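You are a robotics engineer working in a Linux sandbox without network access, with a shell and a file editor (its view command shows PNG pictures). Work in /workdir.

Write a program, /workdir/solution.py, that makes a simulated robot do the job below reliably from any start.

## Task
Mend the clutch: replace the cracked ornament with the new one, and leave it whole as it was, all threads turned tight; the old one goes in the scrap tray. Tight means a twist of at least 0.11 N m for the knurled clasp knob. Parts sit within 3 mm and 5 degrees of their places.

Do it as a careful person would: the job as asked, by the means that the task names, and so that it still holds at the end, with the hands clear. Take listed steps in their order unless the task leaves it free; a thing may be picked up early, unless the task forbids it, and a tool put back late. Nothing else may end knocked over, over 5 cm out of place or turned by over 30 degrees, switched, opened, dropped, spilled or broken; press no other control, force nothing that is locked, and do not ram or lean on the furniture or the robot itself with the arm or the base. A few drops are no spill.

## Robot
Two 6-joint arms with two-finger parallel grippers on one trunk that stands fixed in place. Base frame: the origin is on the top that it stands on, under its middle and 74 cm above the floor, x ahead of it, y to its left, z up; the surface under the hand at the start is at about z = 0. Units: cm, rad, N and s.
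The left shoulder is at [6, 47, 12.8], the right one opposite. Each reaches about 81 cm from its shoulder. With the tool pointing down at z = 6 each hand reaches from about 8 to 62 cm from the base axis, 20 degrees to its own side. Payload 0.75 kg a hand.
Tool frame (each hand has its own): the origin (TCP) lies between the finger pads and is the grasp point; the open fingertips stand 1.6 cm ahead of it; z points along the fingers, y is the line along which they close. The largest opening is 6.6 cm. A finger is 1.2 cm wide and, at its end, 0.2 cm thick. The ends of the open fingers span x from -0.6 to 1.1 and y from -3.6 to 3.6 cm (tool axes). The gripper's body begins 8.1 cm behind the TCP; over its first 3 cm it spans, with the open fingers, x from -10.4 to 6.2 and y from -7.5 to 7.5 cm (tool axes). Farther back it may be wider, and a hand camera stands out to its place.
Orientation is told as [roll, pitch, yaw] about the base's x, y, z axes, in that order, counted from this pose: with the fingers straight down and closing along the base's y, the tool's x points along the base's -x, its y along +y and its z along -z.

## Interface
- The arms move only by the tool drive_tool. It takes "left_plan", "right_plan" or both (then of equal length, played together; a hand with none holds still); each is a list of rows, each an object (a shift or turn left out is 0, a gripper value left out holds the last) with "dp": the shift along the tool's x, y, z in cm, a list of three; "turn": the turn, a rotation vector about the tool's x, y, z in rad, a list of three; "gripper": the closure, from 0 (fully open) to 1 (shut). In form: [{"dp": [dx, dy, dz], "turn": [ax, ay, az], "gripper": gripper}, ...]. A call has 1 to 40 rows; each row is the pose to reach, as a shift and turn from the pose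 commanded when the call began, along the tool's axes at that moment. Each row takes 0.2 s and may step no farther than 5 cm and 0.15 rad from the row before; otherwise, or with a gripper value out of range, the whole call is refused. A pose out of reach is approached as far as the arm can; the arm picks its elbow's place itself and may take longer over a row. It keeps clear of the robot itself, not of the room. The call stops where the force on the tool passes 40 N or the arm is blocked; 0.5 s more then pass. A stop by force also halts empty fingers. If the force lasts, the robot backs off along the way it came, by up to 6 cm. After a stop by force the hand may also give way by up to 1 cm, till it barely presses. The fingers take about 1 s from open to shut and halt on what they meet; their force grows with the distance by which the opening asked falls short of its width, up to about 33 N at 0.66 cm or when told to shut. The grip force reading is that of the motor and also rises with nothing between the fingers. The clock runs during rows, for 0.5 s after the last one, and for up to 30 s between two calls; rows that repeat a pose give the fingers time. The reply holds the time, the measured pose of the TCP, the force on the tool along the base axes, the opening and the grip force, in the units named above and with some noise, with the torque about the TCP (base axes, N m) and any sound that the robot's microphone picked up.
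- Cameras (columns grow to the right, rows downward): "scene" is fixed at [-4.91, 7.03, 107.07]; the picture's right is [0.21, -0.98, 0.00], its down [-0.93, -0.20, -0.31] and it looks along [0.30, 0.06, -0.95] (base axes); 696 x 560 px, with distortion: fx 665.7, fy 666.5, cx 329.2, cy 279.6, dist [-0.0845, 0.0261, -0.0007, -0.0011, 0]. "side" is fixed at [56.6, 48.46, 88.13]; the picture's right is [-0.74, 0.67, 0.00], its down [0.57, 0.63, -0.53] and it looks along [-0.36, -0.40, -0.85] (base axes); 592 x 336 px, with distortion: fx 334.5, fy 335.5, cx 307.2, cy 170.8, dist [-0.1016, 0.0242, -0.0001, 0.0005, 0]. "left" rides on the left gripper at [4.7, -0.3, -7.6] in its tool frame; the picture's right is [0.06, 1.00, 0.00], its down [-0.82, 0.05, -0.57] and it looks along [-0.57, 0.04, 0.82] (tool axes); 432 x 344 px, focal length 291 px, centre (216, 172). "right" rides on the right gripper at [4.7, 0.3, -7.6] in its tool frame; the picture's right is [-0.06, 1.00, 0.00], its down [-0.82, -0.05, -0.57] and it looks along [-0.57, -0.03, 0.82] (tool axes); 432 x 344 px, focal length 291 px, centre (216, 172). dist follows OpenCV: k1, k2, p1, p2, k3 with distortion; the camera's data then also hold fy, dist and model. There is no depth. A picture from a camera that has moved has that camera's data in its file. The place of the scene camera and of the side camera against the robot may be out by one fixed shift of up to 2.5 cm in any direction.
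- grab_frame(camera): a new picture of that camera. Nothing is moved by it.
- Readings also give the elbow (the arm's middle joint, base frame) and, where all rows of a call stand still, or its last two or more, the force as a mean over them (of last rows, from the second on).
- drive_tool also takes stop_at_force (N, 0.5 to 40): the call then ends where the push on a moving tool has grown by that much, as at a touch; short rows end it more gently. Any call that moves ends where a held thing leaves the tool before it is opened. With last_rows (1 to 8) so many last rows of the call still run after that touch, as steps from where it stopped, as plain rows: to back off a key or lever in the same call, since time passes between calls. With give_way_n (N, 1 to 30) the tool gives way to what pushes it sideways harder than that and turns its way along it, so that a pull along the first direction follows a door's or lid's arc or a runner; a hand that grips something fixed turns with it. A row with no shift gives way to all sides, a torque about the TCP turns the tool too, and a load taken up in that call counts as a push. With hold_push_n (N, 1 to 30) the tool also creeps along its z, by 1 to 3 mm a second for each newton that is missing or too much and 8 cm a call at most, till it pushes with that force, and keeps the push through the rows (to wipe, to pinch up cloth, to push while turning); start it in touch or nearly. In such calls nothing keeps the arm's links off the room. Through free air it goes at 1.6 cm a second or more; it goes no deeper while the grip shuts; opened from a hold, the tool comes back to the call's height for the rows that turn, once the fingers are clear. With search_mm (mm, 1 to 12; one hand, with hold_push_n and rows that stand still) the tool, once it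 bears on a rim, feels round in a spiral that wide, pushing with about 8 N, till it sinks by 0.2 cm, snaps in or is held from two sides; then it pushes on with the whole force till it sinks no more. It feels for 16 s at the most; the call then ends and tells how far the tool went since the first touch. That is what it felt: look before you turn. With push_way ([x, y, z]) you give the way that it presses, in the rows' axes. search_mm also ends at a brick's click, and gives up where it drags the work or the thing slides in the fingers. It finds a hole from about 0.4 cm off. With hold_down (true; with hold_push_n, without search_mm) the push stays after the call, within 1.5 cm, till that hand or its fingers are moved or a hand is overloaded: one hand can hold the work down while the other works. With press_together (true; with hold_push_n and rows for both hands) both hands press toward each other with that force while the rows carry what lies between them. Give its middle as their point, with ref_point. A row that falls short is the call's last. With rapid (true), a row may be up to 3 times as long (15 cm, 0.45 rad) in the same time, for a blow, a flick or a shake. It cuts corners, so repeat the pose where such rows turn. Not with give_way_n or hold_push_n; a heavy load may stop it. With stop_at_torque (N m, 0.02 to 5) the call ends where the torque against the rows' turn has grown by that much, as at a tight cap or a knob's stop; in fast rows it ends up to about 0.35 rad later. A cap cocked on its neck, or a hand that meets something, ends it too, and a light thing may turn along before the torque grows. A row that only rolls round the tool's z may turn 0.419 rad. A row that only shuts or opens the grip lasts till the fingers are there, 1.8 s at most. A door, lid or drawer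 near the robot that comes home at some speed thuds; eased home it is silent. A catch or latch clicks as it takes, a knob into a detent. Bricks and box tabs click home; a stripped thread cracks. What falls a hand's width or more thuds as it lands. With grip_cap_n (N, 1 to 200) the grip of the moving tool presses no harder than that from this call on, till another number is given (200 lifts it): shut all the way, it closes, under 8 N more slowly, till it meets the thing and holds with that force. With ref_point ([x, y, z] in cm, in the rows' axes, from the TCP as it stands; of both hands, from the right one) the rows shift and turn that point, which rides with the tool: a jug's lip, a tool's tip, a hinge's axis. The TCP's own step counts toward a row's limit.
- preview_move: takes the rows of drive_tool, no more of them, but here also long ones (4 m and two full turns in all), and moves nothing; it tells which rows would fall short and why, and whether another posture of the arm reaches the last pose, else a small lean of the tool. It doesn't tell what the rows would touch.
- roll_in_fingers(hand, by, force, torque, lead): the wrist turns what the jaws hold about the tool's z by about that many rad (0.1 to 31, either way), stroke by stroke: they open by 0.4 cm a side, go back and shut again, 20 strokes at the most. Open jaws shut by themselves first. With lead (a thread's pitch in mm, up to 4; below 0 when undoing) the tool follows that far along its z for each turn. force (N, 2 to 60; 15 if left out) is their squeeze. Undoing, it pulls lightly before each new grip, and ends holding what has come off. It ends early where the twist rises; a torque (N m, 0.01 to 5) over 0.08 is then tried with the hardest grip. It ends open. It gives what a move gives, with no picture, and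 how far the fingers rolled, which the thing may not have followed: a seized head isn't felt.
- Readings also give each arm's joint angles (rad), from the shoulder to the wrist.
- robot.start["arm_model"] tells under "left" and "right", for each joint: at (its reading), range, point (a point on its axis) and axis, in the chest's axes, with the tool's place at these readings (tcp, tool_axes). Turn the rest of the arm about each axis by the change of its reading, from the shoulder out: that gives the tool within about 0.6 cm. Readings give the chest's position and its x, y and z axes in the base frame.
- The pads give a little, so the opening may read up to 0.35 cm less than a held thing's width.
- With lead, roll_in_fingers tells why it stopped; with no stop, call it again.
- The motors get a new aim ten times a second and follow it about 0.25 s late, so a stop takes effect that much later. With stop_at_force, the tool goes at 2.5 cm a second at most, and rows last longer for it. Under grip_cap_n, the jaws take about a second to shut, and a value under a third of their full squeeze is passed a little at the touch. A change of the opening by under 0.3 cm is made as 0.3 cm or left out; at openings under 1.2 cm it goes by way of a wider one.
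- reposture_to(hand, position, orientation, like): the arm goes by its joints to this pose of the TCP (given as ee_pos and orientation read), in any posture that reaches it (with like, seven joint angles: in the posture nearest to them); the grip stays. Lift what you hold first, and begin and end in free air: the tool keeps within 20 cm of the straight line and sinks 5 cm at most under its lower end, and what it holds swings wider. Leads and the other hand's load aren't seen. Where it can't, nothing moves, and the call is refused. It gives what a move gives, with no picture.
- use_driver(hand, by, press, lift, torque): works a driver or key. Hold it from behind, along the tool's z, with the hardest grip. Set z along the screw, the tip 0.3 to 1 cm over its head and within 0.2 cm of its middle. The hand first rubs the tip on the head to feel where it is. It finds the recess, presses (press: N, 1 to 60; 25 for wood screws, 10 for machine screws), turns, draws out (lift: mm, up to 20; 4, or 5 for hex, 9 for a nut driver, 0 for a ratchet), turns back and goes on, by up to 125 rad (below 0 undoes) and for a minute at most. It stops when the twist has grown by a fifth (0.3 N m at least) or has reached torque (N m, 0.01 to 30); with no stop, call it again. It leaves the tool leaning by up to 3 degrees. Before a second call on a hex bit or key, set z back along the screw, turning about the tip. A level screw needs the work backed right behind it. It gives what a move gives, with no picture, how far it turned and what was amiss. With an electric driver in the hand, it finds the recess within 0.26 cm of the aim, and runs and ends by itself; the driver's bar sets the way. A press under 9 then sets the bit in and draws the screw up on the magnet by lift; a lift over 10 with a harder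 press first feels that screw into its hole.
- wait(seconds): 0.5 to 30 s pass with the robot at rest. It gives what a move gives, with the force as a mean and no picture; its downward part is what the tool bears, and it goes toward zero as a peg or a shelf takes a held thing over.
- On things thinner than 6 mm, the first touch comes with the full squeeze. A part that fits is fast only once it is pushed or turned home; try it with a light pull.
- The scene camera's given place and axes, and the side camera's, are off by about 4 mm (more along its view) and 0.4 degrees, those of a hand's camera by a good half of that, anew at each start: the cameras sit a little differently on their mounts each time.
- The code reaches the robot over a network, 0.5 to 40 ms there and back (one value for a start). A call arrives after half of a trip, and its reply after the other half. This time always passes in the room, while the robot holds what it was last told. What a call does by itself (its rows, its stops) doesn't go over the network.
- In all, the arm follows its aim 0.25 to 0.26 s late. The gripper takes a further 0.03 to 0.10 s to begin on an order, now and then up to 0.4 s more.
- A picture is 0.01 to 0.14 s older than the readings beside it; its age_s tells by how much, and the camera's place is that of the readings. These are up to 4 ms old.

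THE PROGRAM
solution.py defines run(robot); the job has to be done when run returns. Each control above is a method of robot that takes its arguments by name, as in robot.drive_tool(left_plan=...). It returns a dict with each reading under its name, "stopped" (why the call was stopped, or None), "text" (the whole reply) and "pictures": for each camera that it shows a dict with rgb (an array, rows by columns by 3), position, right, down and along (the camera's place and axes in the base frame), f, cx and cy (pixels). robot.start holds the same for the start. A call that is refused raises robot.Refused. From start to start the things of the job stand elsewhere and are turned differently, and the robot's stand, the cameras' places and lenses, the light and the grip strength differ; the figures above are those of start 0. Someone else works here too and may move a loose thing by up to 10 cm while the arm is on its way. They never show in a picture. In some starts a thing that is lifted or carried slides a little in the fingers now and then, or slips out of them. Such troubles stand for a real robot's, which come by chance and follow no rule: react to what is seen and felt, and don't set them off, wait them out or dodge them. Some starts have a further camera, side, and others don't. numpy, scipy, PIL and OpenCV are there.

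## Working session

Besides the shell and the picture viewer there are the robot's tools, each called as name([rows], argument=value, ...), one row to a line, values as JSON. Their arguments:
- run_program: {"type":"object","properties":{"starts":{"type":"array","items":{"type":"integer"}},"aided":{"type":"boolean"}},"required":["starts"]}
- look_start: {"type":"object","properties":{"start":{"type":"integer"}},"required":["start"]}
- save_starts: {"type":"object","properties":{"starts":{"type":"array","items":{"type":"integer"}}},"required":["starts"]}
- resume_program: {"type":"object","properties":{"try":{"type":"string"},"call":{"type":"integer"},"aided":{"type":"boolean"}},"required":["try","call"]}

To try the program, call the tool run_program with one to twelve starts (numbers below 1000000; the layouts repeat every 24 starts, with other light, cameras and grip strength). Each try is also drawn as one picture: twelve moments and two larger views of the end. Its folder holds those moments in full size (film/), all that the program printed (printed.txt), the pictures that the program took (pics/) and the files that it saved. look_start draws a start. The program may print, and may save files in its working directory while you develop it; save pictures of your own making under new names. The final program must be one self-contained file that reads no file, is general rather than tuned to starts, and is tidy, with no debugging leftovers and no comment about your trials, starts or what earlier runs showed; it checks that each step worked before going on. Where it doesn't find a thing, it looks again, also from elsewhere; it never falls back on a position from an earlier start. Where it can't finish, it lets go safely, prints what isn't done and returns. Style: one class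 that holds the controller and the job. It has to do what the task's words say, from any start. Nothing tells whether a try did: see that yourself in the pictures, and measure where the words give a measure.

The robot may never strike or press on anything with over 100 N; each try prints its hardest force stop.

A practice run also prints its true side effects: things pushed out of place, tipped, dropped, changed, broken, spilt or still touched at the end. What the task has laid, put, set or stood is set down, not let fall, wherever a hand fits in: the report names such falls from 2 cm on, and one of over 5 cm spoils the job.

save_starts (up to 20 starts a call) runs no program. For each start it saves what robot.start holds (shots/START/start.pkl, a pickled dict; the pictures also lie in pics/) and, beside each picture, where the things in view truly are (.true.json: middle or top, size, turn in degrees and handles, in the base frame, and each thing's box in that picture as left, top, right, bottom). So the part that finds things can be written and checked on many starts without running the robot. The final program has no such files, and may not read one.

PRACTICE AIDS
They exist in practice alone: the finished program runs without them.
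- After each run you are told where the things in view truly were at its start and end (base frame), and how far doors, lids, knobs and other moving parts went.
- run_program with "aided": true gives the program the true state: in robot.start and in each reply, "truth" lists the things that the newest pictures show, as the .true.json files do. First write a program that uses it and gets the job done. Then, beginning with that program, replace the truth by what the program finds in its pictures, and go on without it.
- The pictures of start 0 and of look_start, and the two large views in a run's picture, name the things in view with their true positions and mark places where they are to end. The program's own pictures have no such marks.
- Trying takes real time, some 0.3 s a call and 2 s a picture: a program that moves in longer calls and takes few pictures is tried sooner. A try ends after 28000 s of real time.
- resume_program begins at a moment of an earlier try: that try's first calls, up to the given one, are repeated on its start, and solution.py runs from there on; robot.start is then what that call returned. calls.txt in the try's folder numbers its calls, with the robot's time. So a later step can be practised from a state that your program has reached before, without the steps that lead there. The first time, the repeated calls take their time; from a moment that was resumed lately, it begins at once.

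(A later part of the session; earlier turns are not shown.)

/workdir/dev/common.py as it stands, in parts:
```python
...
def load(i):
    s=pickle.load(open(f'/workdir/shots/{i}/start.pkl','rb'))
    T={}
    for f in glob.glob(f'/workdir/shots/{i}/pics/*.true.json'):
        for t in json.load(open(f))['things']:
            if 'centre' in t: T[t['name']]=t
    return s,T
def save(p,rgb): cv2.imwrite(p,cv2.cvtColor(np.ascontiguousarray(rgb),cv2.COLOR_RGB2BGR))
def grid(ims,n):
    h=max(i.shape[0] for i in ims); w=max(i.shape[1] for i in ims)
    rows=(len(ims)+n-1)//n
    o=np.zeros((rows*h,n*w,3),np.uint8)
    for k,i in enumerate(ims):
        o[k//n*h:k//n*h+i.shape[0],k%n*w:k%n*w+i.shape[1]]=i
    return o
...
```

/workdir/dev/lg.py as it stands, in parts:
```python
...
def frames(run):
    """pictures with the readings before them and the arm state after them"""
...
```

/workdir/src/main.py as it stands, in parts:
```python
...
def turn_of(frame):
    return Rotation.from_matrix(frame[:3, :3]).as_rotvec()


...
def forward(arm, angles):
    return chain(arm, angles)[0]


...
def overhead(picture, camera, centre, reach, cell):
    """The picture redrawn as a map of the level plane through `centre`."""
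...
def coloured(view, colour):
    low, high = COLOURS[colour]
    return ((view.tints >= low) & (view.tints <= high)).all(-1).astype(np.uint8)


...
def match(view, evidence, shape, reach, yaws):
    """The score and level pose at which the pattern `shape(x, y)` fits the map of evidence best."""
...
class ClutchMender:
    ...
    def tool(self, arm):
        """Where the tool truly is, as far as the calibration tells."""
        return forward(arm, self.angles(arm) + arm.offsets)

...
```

```bash
cd /workdir && cut -c1-250 runs/016_start0/printed.txt | grep -v "travel(\|centre(" | head -230
```

```text
      [1-2 t2] park(left,right) -> None
    [1-3 t2] map_table() -> None
      [4-3 t2] park(left,right) -> None
    [4-4 t2] search(clutch,11.58,None,..) -> T[17.8 11.7 12.1]z[0. 0.]
        [5-4 t2] park(left,right) -> None
      [5-5 t2] search(tray,1.25,None,..) -> T[29.2  31.65  0.4 ]z[0. 0.]
    [5-5 t2] find_tray() -> None
      [6-5 t2] park(right) -> None
        [8-8 t7] face(left,[17.8 11.7 12.1],24,0) -> None
        [9-9 t7] first_sight(left,..) -> True hits 114 share 0.97 clutch T[18.78  9.22 12.2 ]z[-0. -0.] sd [0.45 0.69 0.36]
        [10-10 t11] face(left,[18.78  9.22 12.2 ],19,1.00) -> None
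        [11-11 t11] watch_clutch(left) -> True hits 168 share 0.98 clutch T[18.3   9.56 12.45]z[-0.1 -0. ] sd [0.24 0.43 0.31]
        [12-12 t16] face(left,[18.3   9.56 12.45],19,-1.00) -> None
        [13-13 t16] watch_clutch(left) -> True hits 121 share 0.86 clutch T[17.95  9.68 12.57]z[-0.1 -0. ] sd [0.16 0.4  0.29]
      [6-13 t16] calibrate(left) -> None dq [-0.34 -0.24 -0.35  2.79  2.35 -3.93] floor 0.47
    [6-13 t16] use(left) -> None
  [1-13 t16] survey(False) -> None
      [14-13 t16] park(right) -> None
    [14-13 t16] use(left) -> None
        [15-14 t16] plan(knob,[[17.94  9.68 15.57]],[left],[0]) -> {arm=left lean=0 yaws=[-0.06]}
      [15-14 t16] grip_pose(left,knob,[17.94  9.68 15.57],0) -> T[18.04  9.68 16.42]z[ 0. -0.]
      [17-17 t22] watch_clutch(left) -> True hits 134 share 0.97 clutch T[17.97  9.66 12.45]z[-0.  -0.1] sd [0.17 0.4  0.29]
      [18-20 t24] settle(left,T[18.07  9.65 17.5 ]z[ 0. -0.]) -> None miss [-0.12 -0.03 -0.1 ] [ 0.08  0.33 -0.01]
      [21-21 t24] watch_clutch(left) -> True hits 106 share 0.94 clutch T[17.97  9.63 12.46]z[-0.1 -0. ] sd [0.17 0.4  0.27]
      [22-26 t28] slide(left,[0.10,0,0.85],T[17.96  9.63 15.46]z[-0.1 -0. ],0) -> True
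    [14-26 t28] reach_stud(left,knob,0,0.00) -> None
      [29-29 t31] grasp(left,knob,T[17.96  9.63 15.46]z[-0.1 -0. ]) -> None rel [-0.09  0.14  2.94] tilt 0.4 TRUE [0. 0. 3.] tilt 0 yaw -90.0 cl [19.0, 10.1, 8.0] 0 undone 0.0 tw 0.09 open 2.29 F [-1.6, 2.0, 1.5] M [0.02, -0.1, 0.09]
    [27-29 t31] regrip(left,0.96,0.30) -> None
    [30-30 t33] stroke(left,1.56,0.10) -> True rel [-0.03 -0.01  2.94] tilt 0.6 TRUE [0. 0. 3.] tilt 0 yaw -57.0 cl [19.0, 10.0, 8.0] 0 undone 0.6 tw -0.11 open 2.29 F [0.3, 0.5, 2.8] M [-0.24, -0.07, -0.11]
      [33-36 t39] slide(left,[0.10,0,0.85],T[17.96  9.63 15.46]z[-0.1 -0. ],0,0.20) -> True
      [37-37 t40] grasp(left,knob,T[17.96  9.63 15.46]z[-0.1 -0. ]) -> None rel [ 0.01 -0.04  3.01] tilt 0.1 TRUE [0. 0. 3.] tilt 0 yaw -57.0 cl [19.0, 10.0, 8.0] 0 undone 0.6 tw -0.01 open 2.36 F [0.9, -0.6, 1.1] M [0.1, 0.01, -0.01]
    [31-37 t40] regrip(left,-2.60) -> None
    [38-38 t44] stroke(left,2.60) -> True rel [-0.07 -0.08  3.15] tilt 1.1 TRUE [0.  0.  3.1] tilt 0 yaw -120.0 cl [19.0, 10.0, 8.0] 0 undone 5.8 tw -0.10 open 2.36 F [-0.5, 1.9, 0.1] M [0.08, -0.03, -0.1]
      [41-42 t49] slide(left,[0.10,0,0.85],T[17.96  9.63 15.53]z[-0.1 -0. ],0,0.20) -> True
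      [43-43 t50] grasp(left,knob,T[17.96  9.63 15.53]z[-0.1 -0. ]) -> None rel [-0.06  0.03  2.96] tilt 0.1 TRUE [0. 0. 3.] tilt 0 yaw -120.0 cl [19.0, 10.0, 8.0] 0 undone 5.8 tw 0.04 open 2.33 F [0.8, -1.3, 2.6] M [-0.01, -0.09, 0.04]
    [39-43 t50] regrip(left,-2.60) -> None
    [44-44 t54] stroke(left,2.60) -> True rel [-0.08  0.12  2.96] tilt 0.9 TRUE [0.  0.  3.1] tilt 0 yaw -180.0 cl [18.9, 10.1, 8.0] 0 undone 11.0 tw -0.11 open 2.31 F [-0.3, 1.5, 0.8] M [-0.14, -0.14, -0.11]
      [48-48 t60] grasp(left,knob,T[17.96  9.63 15.6 ]z[-0.1 -0. ]) -> None rel [-0.07 -0.17  3.14] tilt 0.4 TRUE [0.  0.  3.1] tilt 0 yaw -180.0 cl [18.9, 10.1, 8.0] 0 undone 11.0 tw 0.11 open 2.4 F [0.5, -2.3, 2.4] M [0.2, -0.03, 0.11]
    [45-48 t60] regrip(left,-2.60) -> None
    [49-49 t63] stroke(left,2.60) -> True rel [-0.23 -0.17  3.14] tilt 1.2 TRUE [0.  0.  3.2] tilt 0 yaw 117.0 cl [18.9, 10.0, 8.0] 0 undone 16.1 tw -0.08 open 2.4 F [0.4, -1.1, 2.6] M [-0.02, -0.1, -0.08]
      [54-54 t70] grasp(left,knob,T[17.96  9.63 15.66]z[-0.1 -0. ]) -> None rel [0.04 0.06 3.21] tilt 0.1 TRUE [0.  0.  3.2] tilt 0 yaw 117.0 cl [19.0, 10.1, 8.0] 0 undone 16.1 tw -0.09 open 2.35 F [-1.2, 0.2, 0.7] M [-0.09, -0.05, -0.09]
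    [50-54 t70] regrip(left,-2.60) -> None
    [55-55 t74] stroke(left,2.60) -> True rel [0.08 0.04 3.28] tilt 0.8 TRUE [0.  0.  3.3] tilt 0 yaw 54.0 cl [19.0, 10.1, 8.0] 0 undone 21.3 tw -0.06 open 2.35 F [-1.1, 0.2, 1.7] M [-0.05, -0.12, -0.06]
      [58-61 t81] slide(left,[0.10,0,0.85],T[17.96  9.63 15.73]z[-0.1 -0. ],0,0.20) -> True
      [62-62 t82] grasp(left,knob,T[17.96  9.63 15.73]z[-0.1 -0. ]) -> None rel [ 0.01 -0.04  3.27] tilt 0.1 TRUE [0.  0.  3.3] tilt 0 yaw 54.0 cl [18.9, 10.0, 8.0] 0 undone 21.3 tw 0.05 open 2.38 F [0.6, -0.5, 0.1] M [0.1, -0.04, 0.05]
    [56-62 t82] regrip(left,-2.60) -> None
    [63-63 t85] stroke(left,2.60) -> True rel [ 0.01 -0.09  3.27] tilt 0.7 TRUE [0.  0.  3.3] tilt 0 yaw -8.0 cl [18.9, 10.0, 8.0] 0 undone 26.5 tw -0.07 open 2.36 F [1.0, -0.6, 0.4] M [0.0, -0.02, -0.07]
      [68-68 t92] grasp(left,knob,T[17.96  9.63 15.79]z[-0.1 -0. ]) -> None rel [-0.01 -0.    3.34] tilt 0.0 TRUE [0.  0.  3.3] tilt 0 yaw -7.0 cl [18.9, 10.0, 8.0] 0 undone 26.5 tw 0.03 open 2.36 F [-0.1, 1.8, 0.4] M [-0.03, -0.05, 0.03]
    [64-68 t92] regrip(left,-2.60) -> None
    [69-69 t95] stroke(left,2.60) -> True rel [ 0.   -0.09  3.4 ] tilt 0.7 TRUE [0.  0.  3.4] tilt 0 yaw -71.0 cl [18.9, 10.0, 8.0] 0 undone 31.7 tw -0.11 open 2.36 F [0.6, 0.2, 0.6] M [-0.02, -0.09, -0.11]
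      [72-72 t100] grasp(left,knob,T[17.96  9.63 15.86]z[-0.1 -0. ]) -> None rel [ 0.01 -0.06  3.4 ] tilt 0.2 TRUE [0.  0.  3.4] tilt 0 yaw -71.0 cl [18.9, 10.0, 8.0] 0 undone 31.7 tw 0.05 open 2.34 F [0.4, -2.9, 2.0] M [0.11, 0.01, 0.05]
    [70-72 t100] regrip(left,-2.60) -> None
    [73-73 t104] stroke(left,2.60) -> True rel [-0.08 -0.17  3.4 ] tilt 1.0 TRUE [0.  0.  3.4] tilt 0 yaw -135.0 cl [18.9, 10.0, 8.0] 0 undone 36.9 tw -0.07 open 2.33 F [0.9, -1.0, 2.4] M [0.0, -0.01, -0.07]
      [77-77 t110] grasp(left,knob,T[17.96  9.63 15.93]z[-0.1 -0. ]) -> None rel [-0.07  0.07  3.47] tilt 0.3 TRUE [0.  0.  3.4] tilt 0 yaw -135.0 cl [18.9, 10.0, 8.0] 0 undone 36.9 tw 0.01 open 2.41 F [0.6, -0.3, -0.1] M [-0.1, -0.08, 0.01]
    [74-77 t110] regrip(left,-2.60) -> None
    [78-78 t113] stroke(left,2.60) -> True rel [-0.07  0.02  3.47] tilt 0.8 TRUE [0.  0.  3.5] tilt 1 yaw 162.0 cl [18.9, 10.0, 8.0] 0 undone 42.1 tw -0.08 open 2.41 F [1.6, -2.0, 0.1] M [0.08, 0.0, -0.08]
      [79-83 t117] slide(left,[ 0.05 -0.05  1.02],T[17.97  9.63 12.46]z[-0.1 -0. ],4.17,0.15) -> True rel [0.09 0.02 4.2 ] tilt 0.8 TRUE [0.1 0.  4.2] tilt 1 yaw 163.0 cl [18.9, 10.0, 8.0] 0
        [85-84 t117] watch_held(left,..) -> True hits 48 share 0.86 held T[0.17 0.   1.1 ]z[-0.7  0.2] rel [ 0.01 -0.07  4.13] tilt 0.8 TRUE [0.1 0.  4.2] tilt 1 yaw 163.0 cl [18.9, 10.0, 8.0] 0
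        [85-84 t117] watch_clutch(left,..,True) -> True hits 54 share 0.92 clutch T[17.86  9.72 12.43]z[ 0.2 -0.2] sd [0.16 0.39 0.27] rel [ 0.11 -0.16  4.16] tilt 0.7 TRUE [0.1 0.  4.2] tilt 1 yaw 163.0 cl [18.9, 10.0, 8.0] 0
      [84-84 t117] watch_both(left,True) -> True hits 54 share 0.92
      [85-87 t119] slide(left,[ 0.05 -0.05  1.02],T[17.86  9.72 12.43]z[ 0.2 -0.2],4.60,0.15) -> True rel [-0.07 -0.12  4.61] tilt 0.7 TRUE [0.  0.1 4.7] tilt 1 yaw 163.0 cl [18.9, 10.0, 8.0] 0
    [79-87 t119] lift_off(left) -> True
      [88-87 t119] free_spot(left,knob,0.01) -> [ 6.55 10.88  1.47]
          [88-87 t119] plan(knob,[[ 6.55 10.88  1.47]],[left],[0.01]) -> {arm=left lean=0.01 yaws=[-2.76]}
        [88-87 t119] grip_pose(left,knob,[ 6.55 10.88  1.47],0.01,[0.17 0.   1.1 ]) -> T[ 6.41 10.83  2.57]z[-0.6 -0.3]
        [93-93 t132] settle(left,T[ 6.41 10.83  6.07]z[-0.6 -0.3],0.40) -> None miss [-0.25  0.19 -0.1 ] [ 0.41 -0.14 -0.32]
      [88-93 t132] hover(left,[ 6.55 10.88  1.47],0.01) -> None
        [94-105 t141] slide(left,[0.17 0.   1.1 ],T[ 6.55 10.88  1.47]z[0. 0.],-1.50,0.40,0.40) -> False TRUE [7.5, 11.1, 1.0] tilt 0
      [94-107 t144] put_down(left,[ 6.55 10.88  1.47]) -> None
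    [88-107 t144] set_aside(left) -> None
  [14-107 t144] take_knob_off(False) -> None
      [108-107 t144] park(right) -> None
    [108-107 t144] use(left) -> None
      [108-107 t144] plan(cracked ornament,[[17.87  9.71 13.43],[29.35 29.63  1.4 ]],[left,right]) -> {arm=left lean=0 yaws=[-0.06,-0.64]}
        [108-107 t144] park(right) -> None
      [108-107 t144] use(left) -> None
          [109-108 t147] plan(cracked ornament,[[17.87  9.71 13.43]],[left],[0]) -> {arm=left lean=0 yaws=[-0.06]}
        [109-108 t147] grip_pose(left,cracked ornament,[17.87  9.71 13.43],0) -> T[18.07  9.7  14.38]z[ 0. -0.]
        [113-113 t156] watch_clutch(left) -> True hits 109 share 0.96 clutch T[17.88  9.69 12.44]z[-0.2 -0. ] sd [0.17 0.4  0.27]
        [114-118 t160] settle(left,T[18.08  9.68 15.59]z[ 0. -0.]) -> None miss [ 0.08  0.11 -0.06] [-0.51  0.03 -0.22]
        [119-119 t160] watch_clutch(left) -> True hits 79 share 0.93 clutch T[17.83  9.68 12.45]z[-0.  -0.1] sd [0.17 0.39 0.26]
        [120-127 t166] slide(left,[0.20,0,0.95],T[17.83  9.68 13.45]z[-0.  -0.1],0) -> True
      [108-127 t166] reach_stud(left,cracked ornament,0) -> None
      [128-128 t167] grasp(left,cracked ornament,T[17.83  9.68 13.45]z[-0.  -0.1]) -> None rel [ 0.01 -0.04  0.88] tilt 0.1 TRUE [0.  0.1 1. ] tilt 0 yaw -90.0 cl [18.9, 10.0, 8.0] 0 undone 42.1 tw 0.02 open 3.64 F [-0.9, 1.0, 0.9] M [-0.14, -0.03, 0
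        [129-134 t172] slide(left,[ 0.31 -0.04  0.91],T[17.83  9.68 12.45]z[-0.  -0.1],1.58,0.15) -> True rel [ 0.04 -0.    1.53] tilt 0.6 TRUE [0.1 0.  1.7] tilt 1 yaw -90.0 cl [18.9, 10.1, 8.0] 0
          [136-135 t172] watch_held(left,..) -> True hits 42 share 0.51 held T[0.36 0.   0.6 ]z[-0.3 -0.1] rel [-0.01  0.04  1.84] tilt 0.7 TRUE [0.1 0.  1.7] tilt 1 yaw -90.0 cl [18.9, 10.1, 8.0] 0
          [136-135 t172] watch_clutch(left,..,True) -> True hits 85 share 0.99 clutch T[17.85  9.71 12.47]z[0.7 0. ] sd [0.18 0.39 0.26] rel [-0.03  0.01  1.82] tilt 0.5 TRUE [0.1 0.  1.7] tilt 1 yaw -90.0 cl [18.9, 10.1, 8.0] 0
        [135-135 t172] watch_both(left,True) -> True hits 85 share 0.99
        [136-147 t181] slide(left,[ 0.31 -0.04  0.91],T[17.85  9.71 12.47]z[0.7 0. ],4.60,0.15) -> True rel [-0.03  0.15  5.05] tilt 0.9 TRUE [0.1 0.1 4.9] tilt 1 yaw -90.0 cl [18.9, 10.1, 8.0] 0
      [129-147 t181] lift_off(left) -> True
    [108-147 t181] take_old_ornament_off() -> {arm=left lean=0 yaws=[-0.06,-0.64]}
        [148-147 t181] park(right) -> None
      [148-147 t181] use(left) -> None
      [148-150 t186] face(left,[29.35 29.63  0.4 ],26) -> None
    [148-151 t186] watch_tray(left) -> {cell=0.15 eye=[18.08 36.82 23.48]}
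        [152-151 t186] plan(cracked ornament,[[29.35 27.08  1.87]],[left],[0]) -> {arm=left lean=0 yaws=[-0.71]}
      [152-151 t186] grip_pose(left,cracked ornament,[29.35 27.08  1.87],0,[0.36 0.   0.6 ]) -> T[29.62 26.85  2.47]z[ 0. -0.]
      [155-156 t192] settle(left,T[29.62 26.85  5.97]z[ 0. -0.],0.40) -> None miss [0.11 0.07 0.05] [-0.06 -0.12 -0.21]
    [152-156 t192] hover(left,[29.35 27.08  1.87],0) -> None
      [158-169 t201] slide(left,[0.36 0.   0.6 ],T[29.35 27.08  1.87]z[0. 0.],-1.50,0.40,0.40) -> False TRUE [30.4, 27.3, 1.4] tilt 0
    [158-171 t204] put_down(left,[29.35 27.08  1.87]) -> None
        [172-171 t204] park(right) -> None
      [172-171 t204] use(left) -> None
      [172-174 t208] face(left,[29.35 27.08  0.87],26) -> None
    [172-175 t208] watch_tray(left) -> {cell=0.15 eye=[18.74 35.15 23.28]}
  [108-175 t208] scrap_old_ornament(False) -> None
        [176-177 t211] park(left,right) -> None
      [176-178 t211] search(new ornament,1.00,None,..) -> [35.78 -8.2   1.  ]
    [176-178 t211] find(new ornament) -> None
      [179-178 t211] plan(new ornament,[[35.78 -8.2   1.  ],[17.86  9.71 13.47]],[left,right],[0,0.15,0.30,0.45,0.60,-0.30]) -> {arm=left lean=-0.30 yaws=[-3.48,-0.06]}
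          [179-178 t211] park(right) -> None
        [179-178 t211] use(left) -> None
        [180-181 t220] face(left,[35.78 -8.2   1.47],20) -> None
        [182-182 t220] spot(left,new ornament) -> True hits 17 share 0.75
          [183-182 t220] plan(new ornament,[[35.61 -8.6   1.36]],[left],[-0.30]) -> {arm=left lean=-0.30 yaws=[-3.48]}
        [183-182 t220] grip_pose(left,new ornament,[35.61 -8.6   1.36],-0.30) -> T[35.17 -8.44  2.2 ]z[16.  -5.6]
        [187-190 t232] settle(left,T[35.17 -8.44  5.2 ]z[16.  -5.6],0.30) -> None miss [ 0.01 -0.03  0.2 ] [-0.17  0.32  0.12]
        [191-191 t232] spot(left,new ornament) -> True hits 21 share 0.86
        [192-195 t235] settle(left,T[35.13 -8.45  3.34]z[16.  -5.6]) -> None miss [ 0.15  0.06 -0.02] [-0.16 -0.34 -0.39]
        [196-200 t239] slide(left,[0.20,0,0.95],T[35.58 -8.6   1.49]z[0. 0.],0,0.12,0.40) -> True
        [201-201 t240] grasp(left,new ornament,T[35.58 -8.6   1.49]z[0. 0.]) -> None TRUE [36.8, -8.2, 1.0] tilt 0 undone 42.1 tw -0.03 open 3.59 F [-2.8, 5.6, -0.1] M [-0.08, 0.03, -0.06]
        [204-203 t242] watch_held(left,..) -> True hits 17 share 0.64 held T[0.37 0.01 1.24]z[17.  -1.1] TRUE [36.8, -8.1, 3.6] tilt 1
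      [179-203 t242] pick_up(left,new ornament,-0.30) -> None
    [179-203 t242] fetch(new ornament,[17.86  9.71 13.47],[left,right]) -> {arm=left lean=-0.30 yaws=[-3.48,-0.06]}
        [209-208 t253] watch_held(left,..) -> True hits 18 share 0.68 held T[0.35 0.   1.26]z[17.5 -0.5] rel [ 0.12 -0.26  5.62] tilt 0.7 TRUE [ 0.2 -0.3  5.6] tilt 2 yaw -180.0 cl [18.9, 10.1, 8.0] 0
        [209-208 t253] watch_clutch(left,..,True) -> True hits 76 share 0.78 clutch T[17.84  9.75 12.45]z[ 0.2 -0.3] sd [0.17 0.4  0.26] rel [ 0.13 -0.3   5.63] tilt 0.7 TRUE [ 0.2 -0.3  5.6] tilt 2 yaw -180.0 cl [18.9, 10.1, 8.0] 0
      [208-208 t253] watch_both(left,True) -> True hits 76 share 0.78
      [209-210 t255] settle(left,T[18.58  9.82 18.73]z[-17.5  -2.5]) -> None miss [ 0.1   0.06 -0.03] [ 0.1  -0.14 -0.11]
        [212-211 t255] watch_held(left,..) -> True hits 18 share 0.68 held T[0.35 0.   1.26]z[17.5 -0.4] rel [0.12 0.03 5.17] tilt 0.1 TRUE [0.1 0.  5.1] tilt 1 yaw -180.0 cl [18.9, 10.1, 8.0] 0
        [212-211 t255] watch_clutch(left,..,False) -> True hits 81 share 0.94 clutch T[17.86  9.76 12.48]z[ 0.2 -0.4] sd [0.16 0.4  0.26] rel [0.13 0.03 5.14] tilt 0.1 TRUE [0.1 0.  5.1] tilt 1 yaw -180.0 cl [18.9, 10.1, 8.0] 0
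      [211-211 t255] watch_both(left,False) -> True hits 81 share 0.94
      [212-220 t262] slide(left,[0.05 0.01 2.21],T[17.86  9.76 12.48]z[ 0.2 -0.4],3.05) -> True rel [ 0.05 -0.06  3.86] tilt 0.3 TRUE [ 0.  -0.1  3.8] tilt 1 yaw -180.0 cl [18.9, 10.1, 8.0] 0
        [222-221 t262] watch_held(left,..) -> True hits 18 share 0.68 held T[0.35 0.   1.26]z[17.4 -0.5] rel [ 0.05 -0.06  3.85] tilt 0.2 TRUE [ 0.  -0.1  3.8] tilt 1 yaw -180.0 cl [18.9, 10.1, 8.0] 0
        [222-221 t262] watch_clutch(left,..,False) -> True hits 82 share 0.87 clutch T[17.85  9.77 12.47]z[ 0.3 -0.5] sd [0.16 0.4  0.25] rel [ 0.04 -0.08  3.88] tilt 0.3 TRUE [ 0.  -0.1  3.8] tilt 1 yaw -180.0 cl [18.9, 10.1, 8.0] 0
      [221-221 t262] watch_both(left,False) -> True hits 82 share 0.87
      [222-226 t266] slide(left,[0.05 0.01 2.21],T[17.85  9.77 12.47]z[ 0.3 -0.5],2.20,0.10,0.18) -> True rel [ 0.02 -0.02  3.02] tilt 0.3 TRUE [0. 0. 3.] tilt 1 yaw -180.0 cl [18.9, 10.1, 8.0] 0
        [228-227 t266] watch_held(left,..) -> True hits 18 share 0.68 held T[0.35 0.   1.26]z[17.4 -0.5] rel [ 0.02 -0.02  3.02] tilt 0.4 TRUE [0. 0. 3.] tilt 1 yaw -180.0 cl [18.9, 10.1, 8.0] 0
        [228-227 t266] watch_clutch(left,..,True) -> True hits 84 share 0.88 clutch T[17.85  9.74 12.46]z[ 0.4 -0.4] sd [0.17 0.4  0.25] rel [0.02 0.01 3.03] tilt 0.4 TRUE [0. 0. 3.] tilt 1 yaw -180.0 cl [18.9, 10.1, 8.0] 0
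      [227-227 t266] watch_both(left,True) -> True hits 84 share 0.88
      [228-227 t266] caught(left) -> True
      [228-238 t274] slide(left,[0.05 0.01 2.21],T[17.85  9.74 12.46]z[ 0.4 -0.4],-0.50,0.15) -> False rel [-0.04 -0.02  1.14] tilt 0.9 TRUE [0. 0. 1.] tilt 1 yaw -180.0 cl [18.9, 10.1, 8.0] 0
    [204-238 t274] offer(left,-0.06,-0.30) -> None
      [241-241 t280] face(left,[17.86  9.73 13.46],15,0) -> None
      [243-242 t280] watch_clutch(left,..,True) -> True hits 109 share 0.98 clutch T[17.86  9.66 12.47]z[ 0.7 -0.3] sd [0.17 0.4  0.25]
    [241-242 t280] height_on_stud(left,new ornament) -> -0.00 hits 17 share 0.64
  [176-242 t280] fit_new_ornament(False) -> None
      [243-242 t280] park(right) -> None
    [243-242 t280] use(left) -> None
      [243-242 t280] plan(knob,[[ 6.58 10.78  1.26],[17.89  9.65 15.47]],[left],[0]) -> {arm=left lean=0 yaws=[-2.75,-0.06]}
          [243-242 t280] park(right) -> None
        [243-242 t280] use(left) -> None
        [244-246 t286] face(left,[ 6.58 10.78  1.47],20) -> None
        [247-247 t286] spot(left,knob) -> True hits 71 share 0.89
          [248-247 t286] plan(knob,[[ 6.57 10.88  1.17]],[left],[0]) -> {arm=left lean=0 yaws=[-2.76]}
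        [248-247 t286] grip_pose(left,knob,[ 6.57 10.88  1.17],0) -> T[ 6.48 10.85  2.02]z[-0. -0.]
        [252-253 t296] settle(left,T[ 6.48 10.85  5.02]z[-0. -0.],0.30) -> None miss [ 0.21  0.01 -0.01] [-0.41  0.02 -0.13]
        [254-254 t296] spot(left,knob) -> False
      [243-254 t296] pick_up(left,knob,0) -> RAISED
    [243-254 t296] fetch(knob,[17.89  9.65 15.47],[left],[0]) -> RAISED
  [243-254 t296] put_knob_on(False) -> RAISED
Could not screw the knob on tight: the knob is not where it was.
    [256-258 t305] park(left) -> None
    [260-259 t306] park(right) -> None
  [255-259 t306] let_go() -> None
      [260-259 t306] park(right) -> None
    [260-259 t306] use(left) -> None
      [260-260 t309] face(left,[17.89  9.65 15.47],15,0) -> None
      [262-261 t309] watch_clutch(left,..,True) -> True hits 116 share 0.99 clutch T[17.87  9.74 12.49]z[ 0.6 -0.4] sd [0.17 0.4  0.25]
      [262-262 t312] face(left,[17.91  9.72 15.49],15,0.80) -> None
      [264-263 t312] watch_clutch(left,..,True) -> True hits 165 share 0.97 clutch T[17.88  9.83 12.48]z[0.2 0.2] sd [0.17 0.39 0.25]
    [260-263 t312] height_on_stud(left,knob) -> None hits 165 share 0.97
        [264-265 t317] park(left,right) -> None
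      [264-266 t317] search(knob,1.00,[ 6.57 10.88  1.17],..) -> [ 2.93 15.4   1.  ]
    [264-266 t317] find(knob) -> None
      [267-266 t317] plan(knob,[[ 2.93 15.4   1.  ],[17.89  9.85 15.48]],[left],[0]) -> {arm=left lean=0 yaws=[-1.67,-0.06]}
          [267-266 t317] park(right) -> None
        [267-266 t317] use(left) -> None
        [268-269 t323] face(left,[ 2.93 15.4   1.47],20) -> None
        [270-270 t323] spot(left,knob) -> True hits 67 share 0.84
          [271-270 t323] plan(knob,[[ 2.86 15.59  1.21]],[left],[0]) -> {arm=left lean=0 yaws=[-1.67]}
        [271-270 t323] grip_pose(left,knob,[ 2.86 15.59  1.21],0) -> T[ 2.85 15.49  2.06]z[-0. -0.]
        [274-276 t330] settle(left,T[ 2.85 15.49  5.06]z[-0. -0.],0.30) -> None miss [-0.04  0.09 -0.11] [ 0.21  0.17 -0.04]
        [277-277 t330] spot(left,knob) -> True hits 61 share 0.76
        [278-279 t332] settle(left,T[ 2.79 15.58  3.22]z[-0. -0.]) -> None miss [ 0.07  0.05 -0.03] [ 0.11 -0.18 -0.04]
        [280-282 t334] slide(left,[0.10,0,0.85],T[ 2.8  15.68  1.37]z[0. 0.],0,0.12,0.40) -> True
        [283-283 t335] grasp(left,knob,T[ 2.8  15.68  1.37]z[0. 0.]) -> None TRUE [3.8, 15.8, 1.0] tilt 0 undone 42.1 tw -0.05 open 2.35 F [0.4, -0.3, 5.1] M [0.08, 0.08, -0.05]
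        [286-285 t336] watch_held(left,..) -> True hits 43 share 0.81 held T[0.02 0.01 1.09]z[-0.2 -0.1] TRUE [3.9, 16.4, 3.0] tilt 1
      [267-285 t336] pick_up(left,knob,0) -> None
    [267-285 t336] fetch(knob,[17.89  9.85 15.48],[left],[0]) -> {arm=left lean=0 yaws=[-1.67,-0.06]}
        [290-289 t342] watch_held(left,..) -> True hits 51 share 0.96 held T[0.09 0.   0.96]z[-0.2 -0.1] rel [-0.45 -0.1   5.92] tilt 0.4 TRUE [-0.2  0.   5.9] tilt 1 yaw 18.0 cl [18.9, 10.1, 8.0] 0
        [290-289 t342] watch_clutch(left,..,True) -> True hits 123 share 0.96 clutch T[17.79  9.74 12.42]z[ 0.1 -0. ] sd [0.17 0.39 0.25] rel [-0.35 -0.01  5.98] tilt 0.6 TRUE [-0.2  0.   5.9] tilt 1 yaw 18.0 cl [18.9, 10.1, 8.0] 0
      [289-289 t342] watch_both(left,True) -> True hits 123 share 0.96
      [290-295 t347] settle(left,T[17.89  9.73 18.58]z[ 0.1 -0.1]) -> None miss [0.04 0.01 0.04] [-0.26  0.18 -0.09]
        [297-296 t347] watch_held(left,..) -> True hits 49 share 0.94 held T[0.11 0.   0.94]z[-0.1 -0. ] rel [0.03 0.01 5.26] tilt 0.2 TRUE [0.1 0.  5.2] tilt 0 yaw 19.0 cl [18.9, 10.1, 8.0] 0
        [297-296 t347] watch_clutch(left,..,False) -> True hits 129 share 0.98 clutch T[17.86  9.75 12.46]z[-0.  0.] sd [0.17 0.39 0.25] rel [-0.02  0.01  5.2 ] tilt 0.3 TRUE [0.1 0.  5.2] tilt 0 yaw 19.0 cl [18.9, 10.1, 8.0] 0
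      [296-296 t347] watch_both(left,False) -> True hits 129 share 0.98
      [297-304 t353] slide(left,[0.11 0.   1.94],T[17.86  9.75 12.46]z[-0.  0.],3.05) -> True rel [-0.02  0.03  3.95] tilt 0.1 TRUE [0.1 0.  4. ] tilt 1 yaw 19.0 cl [18.9, 10.1, 8.0] 0
        [306-305 t353] watch_held(left,..) -> True hits 47 share 0.90 held T[0.1  0.   0.96]z[-0.2 -0. ] rel [-0.01  0.03  3.94] tilt 0.2 TRUE [0.1 0.  4. ] tilt 1 yaw 19.0 cl [18.9, 10.1, 8.0] 0
        [306-305 t353] watch_clutch(left,..,False) -> True hits 116 share 0.89 clutch T[17.84  9.77 12.42]z[-0.1 -0. ] sd [0.17 0.39 0.24] rel [-0.01 -0.    4.  ] tilt 0.3 TRUE [0.1 0.  4. ] tilt 1 yaw 19.0 cl [18.9, 10.1, 8.0] 0
      [305-305 t353] watch_both(left,False) -> True hits 116 share 0.89
      [306-313 t359] slide(left,[0.1  0.   1.96],T[17.84  9.77 12.42]z[-0.1 -0. ],2.20,0.10,0.18) -> False rel [-0.01 -0.01  3.57] tilt 1.0 TRUE [0.  0.  3.5] tilt 0 yaw 21.0 cl [19.0, 10.1, 8.0] 0
        [315-314 t359] watch_held(left,..) -> True hits 51 share 0.96 held T[0.1  0.01 1.  ]z[-0.2  0. ] rel [-0.02 -0.    3.53] tilt 1.0 TRUE [0.  0.  3.5] tilt 0 yaw 21.0 cl [19.0, 10.1, 8.0] 0
        [315-314 t359] watch_clutch(left,..,True) -> True hits 123 share 0.92 clutch T[17.91  9.78 12.51]z[-0.   0.1] sd [0.17 0.39 0.24] rel [-0.08 -0.01  3.44] tilt 0.9 TRUE [0.  0.  3.5] tilt 0 yaw 21.0 cl [19.0, 10.1, 8.0] 0
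      [314-314 t359] watch_both(left,True) -> True hits 123 share 0.92
      [315-314 t359] caught(left) -> True
      [315-321 t364] slide(left,[0.11 0.01 2.  ],T[17.91  9.78 12.51]z[-0.   0.1],-0.50,0.15) -> False rel [-0.02  0.08  3.44] tilt 1.1 TRUE [0.  0.1 3.4] tilt 0 yaw 22.0 cl [19.0, 10.1, 8.1] 0
    [286-321 t364] offer(left,-0.06,0) -> None
    [323-323 t370] stroke(left,-0.34,0.10) -> True rel [0.14 0.1  3.44] tilt 1.0 TRUE [0.  0.  3.5] tilt 0 yaw -69.0 cl [19.0, 10.1, 8.0] 0 undone 37.7 tw 0.10 open 2.34 F [-3.5, -0.5, 0.7] M [-0.17, 0.19, 0.1]
      [328-328 t376] grasp(left,knob,T[17.91  9.79 15.99]z[-0.   0.1]) -> None rel [-0.    0.01  3.48] tilt 0.0 TRUE [-0.1  0.   3.5] tilt 1 yaw -67.0 cl [19.0, 10.1, 8.0] 0 undone 37.7 tw -0.08 open 2.38 F [0.1, 2.7, -0.1] M [-0.07, 0.02, -0.08]
    [324-328 t376] regrip(left,2.60) -> None
    [329-329 t381] stroke(left,-2.60,0.40) -> True rel [-0.11 -0.1   3.45] tilt 0.3 TRUE [0.  0.  3.4] tilt 0 yaw -7.0 cl [18.9, 10.1, 8.0] 0 undone 32.5 tw 0.04 open 2.36 F [1.2, -1.7, 2.7] M [-0.05, 0.08, 0.04]
      [335-335 t388] grasp(left,knob,T[17.91  9.79 15.92]z[-0.   0.1]) -> None rel [-0.04 -0.01  3.41] tilt 0.1 TRUE [0.  0.  3.4] tilt 0 yaw -7.0 cl [19.0, 10.1, 8.0] 0 undone 32.5 tw -0.05 open 2.36 F [-0.9, -2.1, 1.0] M [0.07, -0.09, -0.05]
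    [330-335 t388] regrip(left,2.60) -> None
    [336-336 t394] stroke(left,-2.60,0.40) -> True rel [ 0.12 -0.01  3.37] tilt 0.2 TRUE [0.1 0.  3.3] tilt 0 yaw 58.0 cl [19.1, 10.1, 8.0] 0 undone 27.3 tw 0.07 open 2.35 F [-1.2, 0.5, -0.3] M [-0.13, 0.05, 0.07]
      [341-341 t400] grasp(left,knob,T[17.91  9.79 15.85]z[-0.   0.1]) -> None rel [ 0.03 -0.09  3.35] tilt 0.3 TRUE [0.  0.  3.3] tilt 0 yaw 57.0 cl [19.1, 10.1, 8.0] 0 undone 27.3 tw 0.10 open 2.36 F [1.4, -0.8, 3.3] M [0.13, 0.05, 0.1]
    [337-341 t400] regrip(left,2.60) -> None
    [342-342 t404] stroke(left,-2.60,0.40) -> True rel [-0.   -0.21  3.32] tilt 0.5 TRUE [0.  0.  3.2] tilt 0 yaw 120.0 cl [19.0, 10.1, 8.0] 0 undone 22.1 tw 0.10 open 2.36 F [-0.2, -0.7, 1.3] M [-0.32, 0.18, 0.1]
      [347-347 t411] grasp(left,knob,T[17.91  9.79 15.79]z[-0.   0.1]) -> None rel [0.04 0.02 3.28] tilt 0.0 TRUE [0.  0.  3.2] tilt 0 yaw 120.0 cl [19.0, 10.1, 8.0] 0 undone 22.1 tw -0.03 open 2.4 F [-0.9, 2.8, 0.5] M [-0.08, -0.01, -0.03]
    [343-347 t411] regrip(left,2.60) -> None
    [348-348 t416] stroke(left,-2.60,0.40) -> True rel [0.08 0.02 3.26] tilt 0.3 TRUE [0.  0.  3.2] tilt 0 yaw -177.0 cl [19.1, 10.1, 8.0] 0 undone 16.9 tw 0.10 open 2.4 F [-1.9, 2.7, -0.3] M [-0.16, 0.02, 0.1]
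      [351-351 t421] grasp(left,knob,T[17.91  9.79 15.72]z[-0.   0.1]) -> None rel [ 0.   -0.    3.16] tilt 0.1 TRUE [0.  0.  3.2] tilt 0 yaw -177.0 cl [19.0, 10.1, 8.0] 0 undone 16.9 tw -0.08 open 2.29 F [0.0, -1.5, 0.2] M [0.1, 0.02, -0.08]
    [349-351 t421] regrip(left,2.60) -> None
    [352-352 t428] stroke(left,-2.60,0.40) -> True rel [ 0.09 -0.03  3.16] tilt 0.2 TRUE [0.  0.  3.1] tilt 1 yaw -114.0 cl [19.1, 10.1, 8.0] 1 undone 11.8 tw 0.10 open 2.29 F [0.8, -4.8, 1.1] M [0.24, 0.04, 0.1]
      [355-355 t433] grasp(left,knob,T[17.91  9.79 15.66]z[-0.   0.1]) -> None rel [ 0.01 -0.03  3.15] tilt 0.1 TRUE [-0.1  0.   3.1] tilt 0 yaw -114.0 cl [19.0, 10.1, 8.0] 0 undone 11.8 tw -0.11 open 2.38 F [1.2, -1.6, 0.5] M [0.09, 0.04, -0.11]
    [353-355 t433] regrip(left,2.60) -> None
    [356-356 t439] stroke(left,-2.60,0.40) -> True rel [ 0.23 -0.04  3.07] tilt 0.2 TRUE [0.1 0.  3. ] tilt 0 yaw -51.0 cl [19.1, 10.1, 8.1] 0 undone 6.6 tw 0.07 open 2.38 F [0.4, -3.8, 0.4] M [0.0, 0.09, 0.07]
      [360-360 t445] grasp(left,knob,T[17.91  9.79 15.59]z[-0.   0.1]) -> None rel [ 0.02 -0.07  3.08] tilt 0.2 TRUE [0. 0. 3.] tilt 0 yaw -52.0 cl [19.0, 10.1, 8.0] 0 undone 6.6 tw 0.04 open 2.39 F [0.3, 0.3, 0.3] M [0.05, 0.04, 0.04]
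    [357-360 t445] regrip(left,2.60) -> None
    [361-361 t459] stroke(left,-2.60,0.14) -> True rel [ 0.11 -0.06  3.08] tilt 0.2 TRUE [0.1 0.  2.9] tilt 0 yaw 17.0 cl [19.0, 10.1, 8.1] 0 undone 1.4 tw 0.17 open 2.35 F [0.2, -2.3, 0.5] M [0.18, -0.05, 0.17]
      [364-364 t464] grasp(left,knob,T[17.91  9.79 15.52]z[-0.   0.1]) -> None rel [-0.01 -0.09  3.02] tilt 0.3 TRUE [0. 0. 3.] tilt 0 yaw 17.0 cl [19.0, 10.1, 8.0] 0 undone 1.4 tw -0.14 open 2.38 F [0.3, -1.7, 0.3] M [0.13, 0.09, -0.14]
```

View /workdir/runs/016_start0/film.png

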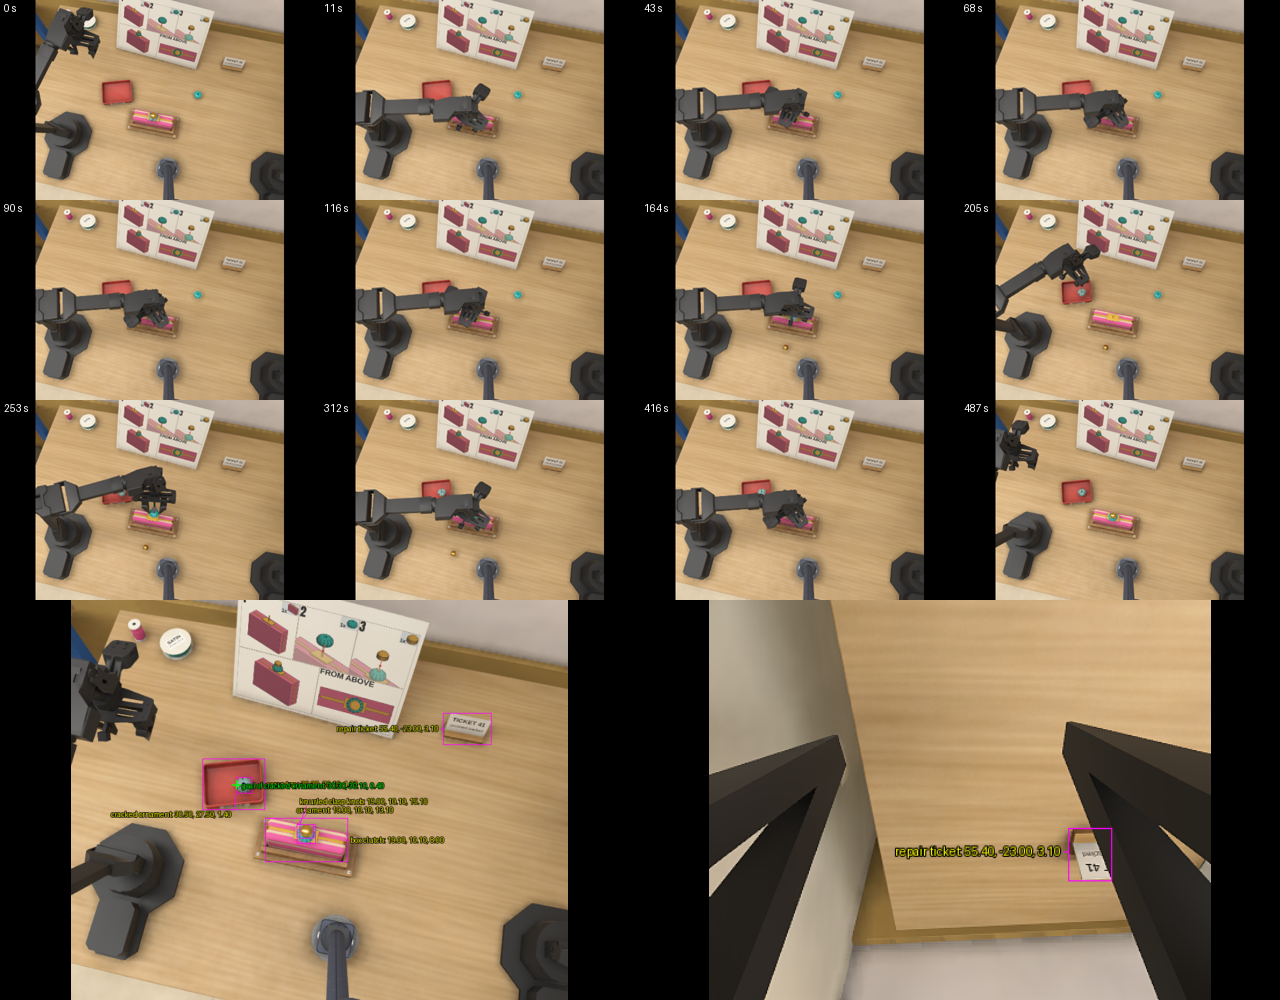

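```bash
cd /workdir/dev && cat > v1.py <<'E'
from lg import *
st,F=frames(sys.argv[1]); ns=[int(a) for a in sys.argv[2:]]
save('/tmp/m.png',grid([f.p['rgb'] for f in F if f.n in ns],3))
print([f.n for f in F])
E
python3 v1.py 016 151 157 175 247 254 277
```

```text
[3, 4, 5, 7, 9, 11, 13, 17, 21, 84, 113, 119, 135, 151, 157, 175, 178, 182, 191, 203, 208, 211, 221, 227, 242, 247, 254, 261, 263, 266, 270, 277, 285, 289, 296, 305, 314, 385]
```

View /tmp/m.png

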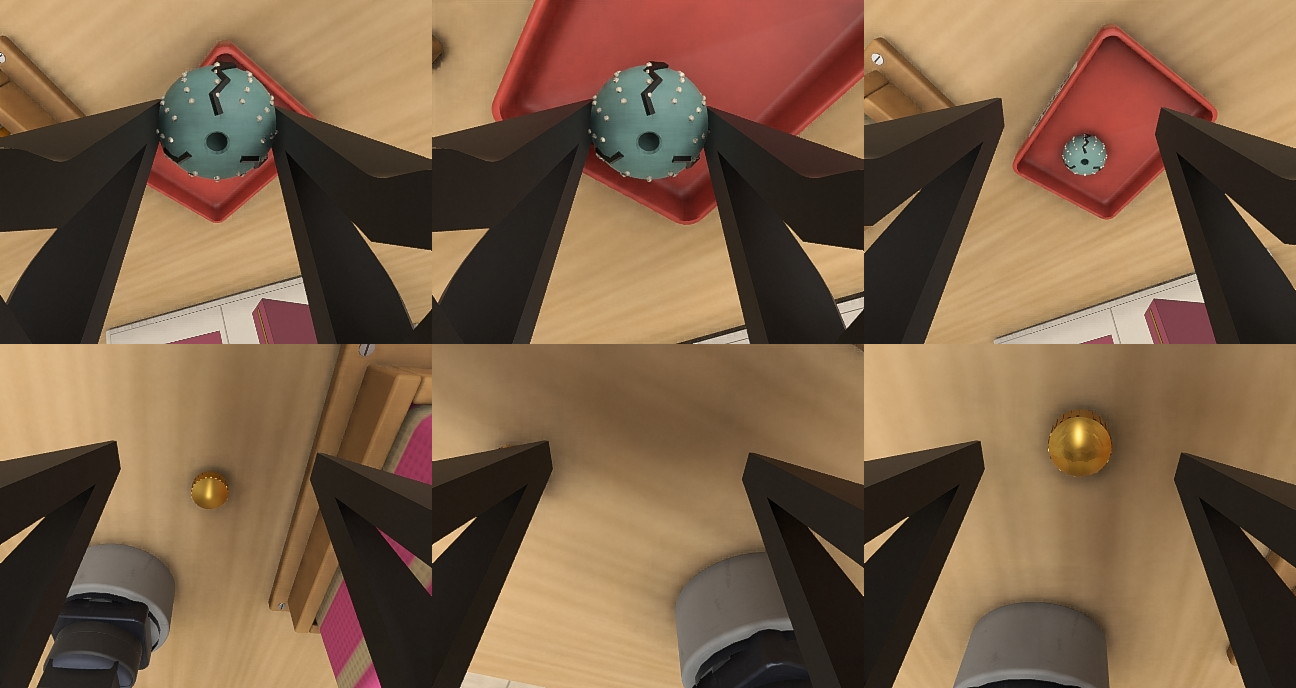

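```bash
cd /workdir/dev && python3 - <<'E'
from lg import *
import json
print([t for t in json.load(open('/workdir/shots/0/pics/000_scene.true.json'))['things'] if 'tray' in t['name']])
st,F=frames('016')
job=pickle.load(open('/workdir/runs/016_start0/job.pkl','rb')); arm=job['arms'][0]
_m=M.match
def mm(*a):
    r=_m(*a); print('  score',round(r[0],2),end=' '); return r
M.match=mm
for f in F:
    if f.n in (151,157,175):
        q=np.array(f.read['left_joint angles'])[arm.joints]; tool=forward(arm,q+arm.offsets)
        for h in (1.25,2.0,2.5):
            v=overhead(f.p,tool@arm.mount,(29,29,arm.floor+h),26,0.15)
            ev=1.0 * coloured(v, 'red') - coloured(v, 'wood')
            sc,fr=M.match(v,ev,tray_pattern,11,np.arange(0,np.pi,np.pi/24)); print(f.n,h,fr[:3,3],np.degrees(turn_of(fr)[2]))
E
```

```text
[{'name': 'scrap tray', 'top': [30.2, 29.9, 0.4], 'size': [12.4, 9.4], 'yaw': -72.0}, {'name': 'scrap tray', 'centre': [30.2, 29.9, 1.3], 'size': [14.0, 11.0, 2.5], 'yaw': -72.0, 'tilt': 0, 'foot_top_z': [0.0, 2.5], 'box': [185, 223, 272, 294]}]
  score 0.41 151 1.25 [29.45  27.05   1.716] 14.999999999999998
  score 0.44 151 2.0 [29.6   29.6    2.466] 105.00000000000001
  score 0.46 151 2.5 [29.15  29.75   2.966] 105.00000000000001
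  score 0.35 157 1.25 [29.9   28.85   1.716] 105.00000000000001
  score 0.35 157 2.0 [29.6   29.3    2.466] 105.00000000000001
  score 0.32 157 2.5 [29.45  29.75   2.966] 105.00000000000001
  score 0.75 175 1.25 [29.75  29.45   1.716] 112.49999999999999
  score 0.78 175 2.0 [29.45  29.6    2.466] 112.49999999999999
  score 0.79 175 2.5 [29.15  29.75   2.966] 112.49999999999999
```

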